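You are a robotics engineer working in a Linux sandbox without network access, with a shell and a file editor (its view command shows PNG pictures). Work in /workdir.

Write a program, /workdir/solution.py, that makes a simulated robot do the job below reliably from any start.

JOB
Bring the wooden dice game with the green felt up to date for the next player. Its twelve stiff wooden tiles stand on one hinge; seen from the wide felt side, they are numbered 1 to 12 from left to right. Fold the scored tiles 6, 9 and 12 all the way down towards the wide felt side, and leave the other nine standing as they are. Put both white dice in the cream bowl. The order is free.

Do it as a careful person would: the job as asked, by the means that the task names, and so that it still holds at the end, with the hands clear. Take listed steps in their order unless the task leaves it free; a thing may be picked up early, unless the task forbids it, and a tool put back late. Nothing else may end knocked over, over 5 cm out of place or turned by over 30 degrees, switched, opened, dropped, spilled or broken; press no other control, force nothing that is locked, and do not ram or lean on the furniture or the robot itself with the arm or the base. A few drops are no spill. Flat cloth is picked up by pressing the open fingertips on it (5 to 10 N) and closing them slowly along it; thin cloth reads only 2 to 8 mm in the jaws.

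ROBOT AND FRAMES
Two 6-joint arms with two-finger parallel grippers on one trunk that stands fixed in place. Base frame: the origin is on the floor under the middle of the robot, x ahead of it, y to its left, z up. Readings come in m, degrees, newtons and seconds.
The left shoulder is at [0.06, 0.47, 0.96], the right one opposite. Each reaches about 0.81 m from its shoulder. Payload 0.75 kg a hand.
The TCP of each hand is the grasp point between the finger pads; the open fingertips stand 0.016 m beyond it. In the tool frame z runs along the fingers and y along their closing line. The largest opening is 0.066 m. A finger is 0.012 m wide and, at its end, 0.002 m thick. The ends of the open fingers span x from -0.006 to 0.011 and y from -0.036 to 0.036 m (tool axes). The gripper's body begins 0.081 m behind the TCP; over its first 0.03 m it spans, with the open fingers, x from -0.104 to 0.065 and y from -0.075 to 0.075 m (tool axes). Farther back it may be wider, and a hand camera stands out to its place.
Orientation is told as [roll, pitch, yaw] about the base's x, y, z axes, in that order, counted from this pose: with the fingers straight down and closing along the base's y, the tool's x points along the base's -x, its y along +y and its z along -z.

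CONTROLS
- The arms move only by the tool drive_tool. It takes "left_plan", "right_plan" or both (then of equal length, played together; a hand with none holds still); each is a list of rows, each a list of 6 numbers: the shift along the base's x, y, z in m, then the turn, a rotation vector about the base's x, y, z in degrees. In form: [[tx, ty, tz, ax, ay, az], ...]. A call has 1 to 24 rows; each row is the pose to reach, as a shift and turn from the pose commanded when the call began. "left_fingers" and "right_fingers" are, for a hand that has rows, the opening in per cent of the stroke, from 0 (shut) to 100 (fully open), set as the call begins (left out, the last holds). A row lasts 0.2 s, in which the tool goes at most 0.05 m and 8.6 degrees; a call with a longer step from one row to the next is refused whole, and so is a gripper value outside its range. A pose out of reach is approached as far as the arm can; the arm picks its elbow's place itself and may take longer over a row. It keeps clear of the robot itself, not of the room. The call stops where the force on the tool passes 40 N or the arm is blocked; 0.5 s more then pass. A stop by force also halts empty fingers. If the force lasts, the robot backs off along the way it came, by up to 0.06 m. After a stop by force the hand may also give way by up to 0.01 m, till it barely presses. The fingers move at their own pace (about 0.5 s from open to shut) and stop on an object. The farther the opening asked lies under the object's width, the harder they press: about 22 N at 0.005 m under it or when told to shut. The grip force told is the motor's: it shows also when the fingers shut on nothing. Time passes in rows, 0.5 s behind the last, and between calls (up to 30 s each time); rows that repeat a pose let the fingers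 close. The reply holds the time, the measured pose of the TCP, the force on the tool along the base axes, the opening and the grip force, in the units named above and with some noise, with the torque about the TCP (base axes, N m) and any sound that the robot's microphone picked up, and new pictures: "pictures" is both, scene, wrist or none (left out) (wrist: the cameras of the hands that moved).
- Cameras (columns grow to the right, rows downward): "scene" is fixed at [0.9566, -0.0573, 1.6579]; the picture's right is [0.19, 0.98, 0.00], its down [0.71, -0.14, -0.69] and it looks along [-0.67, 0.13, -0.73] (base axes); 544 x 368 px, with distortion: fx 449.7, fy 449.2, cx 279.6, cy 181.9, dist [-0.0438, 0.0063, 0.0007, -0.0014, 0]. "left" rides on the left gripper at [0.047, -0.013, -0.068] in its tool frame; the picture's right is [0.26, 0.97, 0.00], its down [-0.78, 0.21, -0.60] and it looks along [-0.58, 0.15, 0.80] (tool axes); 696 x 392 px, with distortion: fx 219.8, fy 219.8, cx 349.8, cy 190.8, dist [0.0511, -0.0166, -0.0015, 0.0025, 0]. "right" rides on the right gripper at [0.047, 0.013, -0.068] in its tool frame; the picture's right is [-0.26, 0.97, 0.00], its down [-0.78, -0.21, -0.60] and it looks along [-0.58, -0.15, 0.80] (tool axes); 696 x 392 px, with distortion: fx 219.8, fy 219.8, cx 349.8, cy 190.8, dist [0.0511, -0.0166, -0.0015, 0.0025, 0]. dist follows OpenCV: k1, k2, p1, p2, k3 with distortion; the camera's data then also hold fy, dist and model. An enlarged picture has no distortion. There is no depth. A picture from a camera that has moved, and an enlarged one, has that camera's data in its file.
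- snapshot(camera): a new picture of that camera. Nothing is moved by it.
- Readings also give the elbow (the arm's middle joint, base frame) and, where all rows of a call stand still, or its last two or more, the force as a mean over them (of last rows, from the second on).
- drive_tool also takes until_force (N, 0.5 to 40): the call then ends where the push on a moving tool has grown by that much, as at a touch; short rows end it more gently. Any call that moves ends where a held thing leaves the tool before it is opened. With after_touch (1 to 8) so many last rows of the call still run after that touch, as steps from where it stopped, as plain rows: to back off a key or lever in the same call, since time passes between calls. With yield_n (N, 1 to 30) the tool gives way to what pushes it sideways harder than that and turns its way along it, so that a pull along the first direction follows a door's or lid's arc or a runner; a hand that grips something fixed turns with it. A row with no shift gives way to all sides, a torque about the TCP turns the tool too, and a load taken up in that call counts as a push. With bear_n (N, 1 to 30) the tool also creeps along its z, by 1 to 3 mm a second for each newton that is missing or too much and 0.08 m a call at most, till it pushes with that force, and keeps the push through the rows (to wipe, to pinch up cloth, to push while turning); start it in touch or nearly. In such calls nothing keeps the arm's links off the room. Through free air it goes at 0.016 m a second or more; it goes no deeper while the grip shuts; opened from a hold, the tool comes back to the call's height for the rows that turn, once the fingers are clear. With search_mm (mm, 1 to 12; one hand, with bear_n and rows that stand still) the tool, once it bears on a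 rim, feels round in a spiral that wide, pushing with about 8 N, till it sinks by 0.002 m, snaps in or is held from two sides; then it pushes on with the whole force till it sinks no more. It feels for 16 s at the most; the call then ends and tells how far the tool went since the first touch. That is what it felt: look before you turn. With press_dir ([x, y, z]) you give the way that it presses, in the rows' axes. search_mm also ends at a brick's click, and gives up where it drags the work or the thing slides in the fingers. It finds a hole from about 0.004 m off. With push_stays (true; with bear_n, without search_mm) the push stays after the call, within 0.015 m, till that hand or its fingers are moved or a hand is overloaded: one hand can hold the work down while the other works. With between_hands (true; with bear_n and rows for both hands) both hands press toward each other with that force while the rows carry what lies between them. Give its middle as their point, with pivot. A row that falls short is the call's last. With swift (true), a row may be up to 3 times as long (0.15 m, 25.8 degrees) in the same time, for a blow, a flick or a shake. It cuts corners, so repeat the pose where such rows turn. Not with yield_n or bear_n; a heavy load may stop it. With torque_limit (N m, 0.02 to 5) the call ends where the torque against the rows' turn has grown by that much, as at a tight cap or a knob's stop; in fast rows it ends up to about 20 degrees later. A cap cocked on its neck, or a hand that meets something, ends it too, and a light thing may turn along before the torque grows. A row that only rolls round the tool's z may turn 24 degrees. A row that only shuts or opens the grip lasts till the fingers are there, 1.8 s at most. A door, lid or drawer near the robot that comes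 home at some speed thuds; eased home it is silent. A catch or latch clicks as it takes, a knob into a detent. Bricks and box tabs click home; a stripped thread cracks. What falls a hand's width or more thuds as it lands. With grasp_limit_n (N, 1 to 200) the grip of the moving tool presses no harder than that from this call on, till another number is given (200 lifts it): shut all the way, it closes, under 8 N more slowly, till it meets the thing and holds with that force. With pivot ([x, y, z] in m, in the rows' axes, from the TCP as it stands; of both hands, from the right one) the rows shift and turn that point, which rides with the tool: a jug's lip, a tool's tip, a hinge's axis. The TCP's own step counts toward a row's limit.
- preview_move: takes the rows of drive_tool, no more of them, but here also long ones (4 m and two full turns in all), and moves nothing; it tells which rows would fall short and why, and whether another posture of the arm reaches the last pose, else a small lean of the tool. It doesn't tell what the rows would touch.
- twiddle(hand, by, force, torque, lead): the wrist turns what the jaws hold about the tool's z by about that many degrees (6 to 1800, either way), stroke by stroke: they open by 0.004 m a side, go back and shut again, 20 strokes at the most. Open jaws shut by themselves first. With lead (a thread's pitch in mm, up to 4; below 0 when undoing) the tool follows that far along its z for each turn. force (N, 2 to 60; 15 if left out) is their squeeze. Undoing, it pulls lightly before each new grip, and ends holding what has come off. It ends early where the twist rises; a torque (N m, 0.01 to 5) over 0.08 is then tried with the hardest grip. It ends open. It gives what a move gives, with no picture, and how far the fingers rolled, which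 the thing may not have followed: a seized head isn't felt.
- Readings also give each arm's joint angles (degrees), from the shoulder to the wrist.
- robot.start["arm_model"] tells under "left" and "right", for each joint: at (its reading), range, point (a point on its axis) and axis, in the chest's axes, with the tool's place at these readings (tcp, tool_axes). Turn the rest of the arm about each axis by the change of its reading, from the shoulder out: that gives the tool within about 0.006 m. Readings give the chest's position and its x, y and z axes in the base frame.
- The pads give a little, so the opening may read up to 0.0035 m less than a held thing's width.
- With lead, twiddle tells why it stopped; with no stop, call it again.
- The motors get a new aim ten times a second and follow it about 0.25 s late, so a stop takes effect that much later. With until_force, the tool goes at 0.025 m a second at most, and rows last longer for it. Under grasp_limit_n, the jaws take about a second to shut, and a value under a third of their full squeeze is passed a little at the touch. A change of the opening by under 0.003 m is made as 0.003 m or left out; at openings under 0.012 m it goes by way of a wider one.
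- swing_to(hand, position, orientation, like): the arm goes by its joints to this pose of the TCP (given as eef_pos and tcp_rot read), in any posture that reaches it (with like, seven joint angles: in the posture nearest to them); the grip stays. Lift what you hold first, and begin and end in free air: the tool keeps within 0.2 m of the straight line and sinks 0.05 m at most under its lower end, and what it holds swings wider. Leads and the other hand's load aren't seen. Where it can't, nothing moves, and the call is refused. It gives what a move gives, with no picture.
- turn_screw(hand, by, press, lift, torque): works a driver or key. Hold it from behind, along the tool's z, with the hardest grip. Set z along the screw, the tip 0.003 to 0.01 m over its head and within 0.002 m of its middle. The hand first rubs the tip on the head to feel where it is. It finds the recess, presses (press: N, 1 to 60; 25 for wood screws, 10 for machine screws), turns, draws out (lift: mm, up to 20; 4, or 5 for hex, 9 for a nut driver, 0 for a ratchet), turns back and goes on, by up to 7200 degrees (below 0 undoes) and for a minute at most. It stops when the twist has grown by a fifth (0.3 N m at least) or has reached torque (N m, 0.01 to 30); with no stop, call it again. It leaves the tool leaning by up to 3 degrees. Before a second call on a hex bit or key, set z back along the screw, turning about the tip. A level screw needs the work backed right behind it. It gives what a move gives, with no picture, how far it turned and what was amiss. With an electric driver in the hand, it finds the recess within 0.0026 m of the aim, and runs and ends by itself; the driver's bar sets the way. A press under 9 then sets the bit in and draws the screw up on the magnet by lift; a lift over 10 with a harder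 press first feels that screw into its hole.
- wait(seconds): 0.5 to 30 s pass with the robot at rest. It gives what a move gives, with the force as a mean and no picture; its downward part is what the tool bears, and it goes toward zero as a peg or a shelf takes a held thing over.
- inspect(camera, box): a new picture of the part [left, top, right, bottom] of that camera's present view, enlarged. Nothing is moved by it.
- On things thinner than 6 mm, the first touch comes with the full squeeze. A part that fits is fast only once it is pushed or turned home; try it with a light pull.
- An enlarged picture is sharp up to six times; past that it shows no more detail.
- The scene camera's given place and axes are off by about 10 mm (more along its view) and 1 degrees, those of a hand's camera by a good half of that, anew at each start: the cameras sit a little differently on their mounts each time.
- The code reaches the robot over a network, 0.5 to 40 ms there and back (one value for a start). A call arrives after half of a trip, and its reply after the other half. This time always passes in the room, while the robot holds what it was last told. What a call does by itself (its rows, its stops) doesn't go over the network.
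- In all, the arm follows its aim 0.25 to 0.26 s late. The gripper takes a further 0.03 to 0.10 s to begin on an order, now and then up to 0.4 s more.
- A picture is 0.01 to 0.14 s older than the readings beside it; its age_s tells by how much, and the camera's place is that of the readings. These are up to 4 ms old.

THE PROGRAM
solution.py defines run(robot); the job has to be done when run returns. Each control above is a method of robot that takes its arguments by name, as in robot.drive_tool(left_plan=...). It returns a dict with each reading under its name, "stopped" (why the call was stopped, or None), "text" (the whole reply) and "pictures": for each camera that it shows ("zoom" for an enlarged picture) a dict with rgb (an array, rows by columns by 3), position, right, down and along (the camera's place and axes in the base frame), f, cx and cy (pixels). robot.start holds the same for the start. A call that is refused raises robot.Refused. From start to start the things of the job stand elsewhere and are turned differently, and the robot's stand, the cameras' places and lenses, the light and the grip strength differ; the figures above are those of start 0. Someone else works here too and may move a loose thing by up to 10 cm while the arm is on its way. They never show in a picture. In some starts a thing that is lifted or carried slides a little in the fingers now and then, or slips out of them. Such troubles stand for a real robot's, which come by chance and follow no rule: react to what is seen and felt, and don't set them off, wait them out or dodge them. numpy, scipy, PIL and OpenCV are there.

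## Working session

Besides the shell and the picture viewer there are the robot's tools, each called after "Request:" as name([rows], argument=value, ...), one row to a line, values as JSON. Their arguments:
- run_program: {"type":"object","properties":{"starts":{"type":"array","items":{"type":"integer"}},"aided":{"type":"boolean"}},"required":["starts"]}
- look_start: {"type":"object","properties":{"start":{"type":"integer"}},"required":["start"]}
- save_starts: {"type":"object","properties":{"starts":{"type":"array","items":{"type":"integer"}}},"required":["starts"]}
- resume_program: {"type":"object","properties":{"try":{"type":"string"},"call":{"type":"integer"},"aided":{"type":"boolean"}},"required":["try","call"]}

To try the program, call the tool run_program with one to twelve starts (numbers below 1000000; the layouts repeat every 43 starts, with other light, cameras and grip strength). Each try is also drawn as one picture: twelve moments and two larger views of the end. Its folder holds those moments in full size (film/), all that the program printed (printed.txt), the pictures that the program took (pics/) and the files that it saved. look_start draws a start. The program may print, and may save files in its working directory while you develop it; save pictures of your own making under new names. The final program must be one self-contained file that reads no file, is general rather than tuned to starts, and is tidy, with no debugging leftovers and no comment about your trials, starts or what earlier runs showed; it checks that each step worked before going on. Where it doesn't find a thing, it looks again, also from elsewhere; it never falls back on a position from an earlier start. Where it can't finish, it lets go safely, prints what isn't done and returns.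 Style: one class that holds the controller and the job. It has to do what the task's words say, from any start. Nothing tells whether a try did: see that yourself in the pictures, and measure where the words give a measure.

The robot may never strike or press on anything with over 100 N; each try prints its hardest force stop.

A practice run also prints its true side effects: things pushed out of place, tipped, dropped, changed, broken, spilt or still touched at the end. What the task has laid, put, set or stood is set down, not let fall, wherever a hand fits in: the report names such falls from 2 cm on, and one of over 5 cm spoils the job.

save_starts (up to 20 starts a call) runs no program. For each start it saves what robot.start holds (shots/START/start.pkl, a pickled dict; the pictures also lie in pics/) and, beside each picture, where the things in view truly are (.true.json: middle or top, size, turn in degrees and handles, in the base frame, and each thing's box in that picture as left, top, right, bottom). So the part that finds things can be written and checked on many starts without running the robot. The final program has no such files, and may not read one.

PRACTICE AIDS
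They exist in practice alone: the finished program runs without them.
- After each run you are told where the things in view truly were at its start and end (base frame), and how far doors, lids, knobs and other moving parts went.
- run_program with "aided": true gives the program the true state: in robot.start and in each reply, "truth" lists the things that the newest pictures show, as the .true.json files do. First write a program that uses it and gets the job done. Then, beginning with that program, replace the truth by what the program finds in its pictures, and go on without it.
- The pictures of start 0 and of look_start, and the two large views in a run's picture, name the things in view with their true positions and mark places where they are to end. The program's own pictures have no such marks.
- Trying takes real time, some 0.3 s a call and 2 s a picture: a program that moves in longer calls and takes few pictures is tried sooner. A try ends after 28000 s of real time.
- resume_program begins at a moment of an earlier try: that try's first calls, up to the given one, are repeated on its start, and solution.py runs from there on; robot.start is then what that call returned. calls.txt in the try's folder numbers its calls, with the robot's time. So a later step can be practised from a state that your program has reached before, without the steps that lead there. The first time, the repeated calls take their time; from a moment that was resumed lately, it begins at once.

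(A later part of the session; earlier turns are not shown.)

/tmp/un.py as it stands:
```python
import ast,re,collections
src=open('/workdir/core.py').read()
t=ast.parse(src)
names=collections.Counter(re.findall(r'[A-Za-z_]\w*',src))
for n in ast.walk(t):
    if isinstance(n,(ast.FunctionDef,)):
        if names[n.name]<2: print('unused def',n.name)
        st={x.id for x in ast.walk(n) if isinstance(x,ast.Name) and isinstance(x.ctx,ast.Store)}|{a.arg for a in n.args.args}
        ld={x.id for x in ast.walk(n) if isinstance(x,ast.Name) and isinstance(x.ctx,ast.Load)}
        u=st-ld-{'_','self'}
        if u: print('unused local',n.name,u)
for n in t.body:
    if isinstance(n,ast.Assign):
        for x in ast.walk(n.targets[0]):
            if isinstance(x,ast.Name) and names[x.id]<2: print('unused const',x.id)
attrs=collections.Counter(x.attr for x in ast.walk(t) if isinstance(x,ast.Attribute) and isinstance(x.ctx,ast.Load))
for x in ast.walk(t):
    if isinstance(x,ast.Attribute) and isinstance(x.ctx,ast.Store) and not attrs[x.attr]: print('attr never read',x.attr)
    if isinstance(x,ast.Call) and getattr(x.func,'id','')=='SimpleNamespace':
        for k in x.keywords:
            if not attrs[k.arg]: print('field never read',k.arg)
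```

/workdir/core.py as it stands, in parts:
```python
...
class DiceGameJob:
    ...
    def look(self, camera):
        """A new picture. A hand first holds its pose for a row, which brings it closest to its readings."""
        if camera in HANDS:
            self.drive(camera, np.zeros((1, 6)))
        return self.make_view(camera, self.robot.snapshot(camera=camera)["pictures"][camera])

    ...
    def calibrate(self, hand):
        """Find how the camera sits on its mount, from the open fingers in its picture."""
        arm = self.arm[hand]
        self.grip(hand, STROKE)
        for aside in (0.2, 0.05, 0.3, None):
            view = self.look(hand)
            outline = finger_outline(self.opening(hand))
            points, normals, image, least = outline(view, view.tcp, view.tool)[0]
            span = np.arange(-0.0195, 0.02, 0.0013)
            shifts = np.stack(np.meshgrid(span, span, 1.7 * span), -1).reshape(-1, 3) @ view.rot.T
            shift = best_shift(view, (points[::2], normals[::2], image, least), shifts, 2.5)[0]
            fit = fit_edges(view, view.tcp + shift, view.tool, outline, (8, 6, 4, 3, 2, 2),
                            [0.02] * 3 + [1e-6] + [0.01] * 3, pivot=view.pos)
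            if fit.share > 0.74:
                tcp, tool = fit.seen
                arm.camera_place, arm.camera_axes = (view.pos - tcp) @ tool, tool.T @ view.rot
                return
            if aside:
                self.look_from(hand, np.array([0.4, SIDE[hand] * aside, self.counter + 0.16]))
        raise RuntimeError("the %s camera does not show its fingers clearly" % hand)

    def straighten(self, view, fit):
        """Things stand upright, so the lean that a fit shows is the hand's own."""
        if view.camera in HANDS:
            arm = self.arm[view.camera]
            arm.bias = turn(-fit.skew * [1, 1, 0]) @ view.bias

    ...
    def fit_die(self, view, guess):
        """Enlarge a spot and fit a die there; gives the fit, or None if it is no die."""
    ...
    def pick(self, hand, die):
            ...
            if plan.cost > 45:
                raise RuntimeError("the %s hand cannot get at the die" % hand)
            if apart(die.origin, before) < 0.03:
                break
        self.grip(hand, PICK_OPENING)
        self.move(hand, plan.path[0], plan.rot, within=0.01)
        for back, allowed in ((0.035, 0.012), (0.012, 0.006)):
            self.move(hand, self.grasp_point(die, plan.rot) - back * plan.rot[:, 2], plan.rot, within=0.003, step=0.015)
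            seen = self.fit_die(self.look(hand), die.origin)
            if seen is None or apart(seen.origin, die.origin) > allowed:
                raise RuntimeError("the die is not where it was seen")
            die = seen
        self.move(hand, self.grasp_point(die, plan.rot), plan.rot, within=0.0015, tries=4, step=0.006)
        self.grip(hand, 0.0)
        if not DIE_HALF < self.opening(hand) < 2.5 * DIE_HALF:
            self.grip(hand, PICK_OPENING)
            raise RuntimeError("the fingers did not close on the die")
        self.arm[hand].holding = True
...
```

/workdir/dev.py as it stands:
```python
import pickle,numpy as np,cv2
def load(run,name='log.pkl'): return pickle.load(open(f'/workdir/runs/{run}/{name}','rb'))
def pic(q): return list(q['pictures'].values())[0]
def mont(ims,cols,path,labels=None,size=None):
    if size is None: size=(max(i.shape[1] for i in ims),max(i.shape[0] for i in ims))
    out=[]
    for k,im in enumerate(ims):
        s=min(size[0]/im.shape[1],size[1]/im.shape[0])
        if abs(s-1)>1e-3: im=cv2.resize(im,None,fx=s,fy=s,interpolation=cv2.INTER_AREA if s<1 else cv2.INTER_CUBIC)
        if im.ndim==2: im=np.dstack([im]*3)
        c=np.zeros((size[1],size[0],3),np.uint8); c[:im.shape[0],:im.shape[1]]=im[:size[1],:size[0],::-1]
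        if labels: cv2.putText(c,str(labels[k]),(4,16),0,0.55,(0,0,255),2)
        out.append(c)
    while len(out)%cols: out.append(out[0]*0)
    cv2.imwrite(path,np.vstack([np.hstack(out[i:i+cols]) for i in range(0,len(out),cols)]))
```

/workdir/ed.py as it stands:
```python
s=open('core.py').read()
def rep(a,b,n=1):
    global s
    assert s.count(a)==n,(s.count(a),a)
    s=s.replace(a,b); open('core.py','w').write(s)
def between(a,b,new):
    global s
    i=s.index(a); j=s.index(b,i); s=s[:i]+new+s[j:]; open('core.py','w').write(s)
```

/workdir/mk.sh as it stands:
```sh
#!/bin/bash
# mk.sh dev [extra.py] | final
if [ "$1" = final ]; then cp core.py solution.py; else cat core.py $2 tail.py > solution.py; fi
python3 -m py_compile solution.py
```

View /workdir/v1.png

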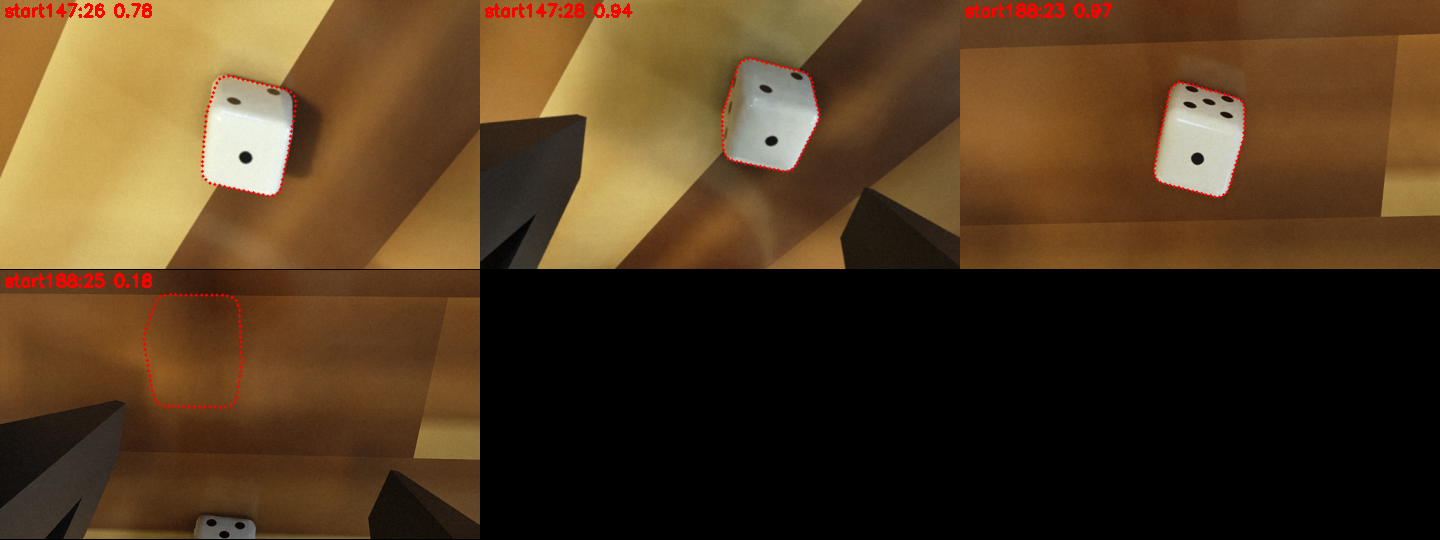

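```bash
cd /workdir; cat > /tmp/e.py <<'E'
from ed import *
rep('''            seen = self.fit_die(self.look(hand), die.origin)
            if seen is None''','''            view = self.look(hand)
            seen = self.fit_die(view, die.origin)
            if seen is not None and np.linalg.norm(seen.skew) > 0.04:
                self.straighten(view, seen)
            if seen is None''')
E
./py /tmp/e.py; grep -n 'fit_bowl\|>> find_bowl' runs/024_start196/trace.txt | cut -c1-140 | head -14; grep 'rim_ou' runs/024_start196/trace.txt | head -16 | cut -c1-120; cat pv.py | head -20
```

```text
24:9/4 >> find_bowl
37:10/5 fit_bowl scene False None
53:13/6 fit_bowl right False None
69:16/7 fit_bowl right False None
79:19/8 fit_bowl right False None
86:23/9 fit_bowl right True [0.5212, 0.1243, 0.9119]
96:29/10 fit_bowl left True [0.5243, 0.1308, 0.9173]
146:56/21 fit_bowl left True [0.5245, 0.1307, 0.9176]
154:60/23 fit_bowl left True [0.5247, 0.1303, 0.9168]
168:68/24 fit_bowl left True [0.5245, 0.1305, 0.9173]
206:90/32 fit_bowl left True [0.5245, 0.1304, 0.9174]
217:95/34 fit_bowl left True [0.5242, 0.1292, 0.9164]
231:103/35 fit_bowl left True [0.5245, 0.1305, 0.9175]
10/5     rim_ou fit([0.5429, 0.1286, 0.9287] yaw -0 skew [0.6, 0.9, 0.0] n 77 sh 0.79)
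10/5     rim_ou fit([0.5427, 0.1286, 0.9287] yaw -0 skew [0.6, 0.9, 0.0] n 77 sh 0.79)
10/5     rim_ou fit([0.5286, 0.1045, 0.9355] yaw 0 skew [-0.2, 0.2, -0.0] n 23 sh 0.22)
10/5     rim_ou fit([0.5277, 0.1041, 0.9354] yaw -0 skew [-0.3, 0.2, -0.0] n 25 sh 0.24)
10/5     rim_ou fit([0.544, 0.1282, 0.9343] yaw -0 skew [0.6, 0.7, 0.0] n 76 sh 0.78)
10/5     rim_ou fit([0.544, 0.128, 0.9344] yaw 0 skew [0.6, 0.7, 0.0] n 75 sh 0.77)
10/5     rim_ou fit([0.4541, 0.0413, 0.9342] yaw 0 skew [0.4, -0.3, 0.0] n 33 sh 0.33)
10/5     rim_ou fit([0.4528, 0.0452, 0.9342] yaw -0 skew [0.3, -0.3, -0.0] n 35 sh 0.35)
10/5     rim_ou fit([0.4726, 0.0198, 0.9103] yaw 0 skew [0.2, -0.3, 0.0] n 28 sh 0.27)
10/5     rim_ou fit([0.4726, 0.0198, 0.9103] yaw 0 skew [0.2, -0.3, 0.0] n 28 sh 0.27)
10/5     rim_ou fit([0.493, 0.0348, 0.9232] yaw -0 skew [0.2, 0.2, -0.0] n 25 sh 0.25)
10/5     rim_ou fit([0.4962, 0.0354, 0.9234] yaw 0 skew [0.2, 0.4, -0.0] n 25 sh 0.25)
13/6     rim_ou fit([0.7256, -0.2511, 0.9282] yaw 0 skew [0.8, 0.6, -0.0] n 37 sh 0.33)
13/6     rim_ou fit([0.7257, -0.2523, 0.9284] yaw 0 skew [0.6, 0.6, -0.0] n 37 sh 0.33)
13/6     rim_ou fit([0.7287, -0.1874, 0.917] yaw 0 skew [-0.3, 0.0, 0.0] n 38 sh 0.42)
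13/6     rim_ou fit([0.7286, -0.1874, 0.917] yaw -0 skew [-0.3, 0.0, 0.0] n 38 sh 0.42)
"""pv.py cols run:i,j,k [run:...]  -> v1.png of the program's pictures (numbers as in trace)"""
import glob,cv2,sys,os
from dev import *
def pics(run): return sorted((f for f in glob.glob(f'runs/{run}/pics/*.png') if not os.path.basename(f).startswith('000_')),key=lambda f:int(os.path.basename(f).split('_')[0]))
if __name__=='__main__':
    ims=[];lab=[]
    for a in sys.argv[2:]:
        run,ix=a.split(':'); fs=pics(run)
        for i in ix.split(','): ims.append(cv2.imread(fs[int(i)-1])[...,::-1]); lab.append(run[4:]+':'+i)
    c=int(sys.argv[1]); w=min(696,1500//c); mont(ims,c,'v1.png',lab,(w,w*392//696))
```

```bash
cd /workdir; cp core.py core_v8.py; ./mk.sh final; cmp solution.py core.py && echo final-built; awk 'length>120' solution.py | wc -l; ./py /tmp/un.py; grep -n 'open(\|pickle\|truth\|print(\|imwrite\|time\.' solution.py; grep -n '#' solution.py | cut -c1-150
```

```text
final-built
0
unused def __init__
1254:            print("Trouble:", trouble)
1276:        print("Not done: " + "; ".join(undone) if undone else "Done.")
23:# The hand, in the tool frame.
27:# How far a joint's command must reverse before the joint follows it fully, and
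28:# how fast that play is taken up; the shoulder's grows with the arm's reach.
39:# The game. Its origin lies under its middle, x runs from the hinge across the
40:# wide felt and y from tile 1 to tile 12.
50:# The fingertip's ways round the hinge (x, z). The fingers widen toward the hand,
51:# so they only dip their very tip between the neighbours; a tile that is pushed
52:# well over usually drops the rest of the way, else it is pressed down.
62:# The bowl's inner wall (radius, height).
70:# How far over the bowl's floor a die may be let go; the larger ones are for a bowl that is barely in reach.
72:# The part of the counter that is searched, as a grid.
78:# ---------------------------------------------------------------- geometry
178:# ---------------------------------------------------------------- pictures
321:# ---------------------------------------------------------------- outlines
479:# ---------------------------------------------------------------- the job
510:    # ------------------------------------------------------------ moving
600:    # ------------------------------------------------------------ planning
677:    # ------------------------------------------------------------ seeing
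961:    # ------------------------------------------------------------ tiles
1065:    # ------------------------------------------------------------ dice
1240:    # ------------------------------------------------------------ the whole
```

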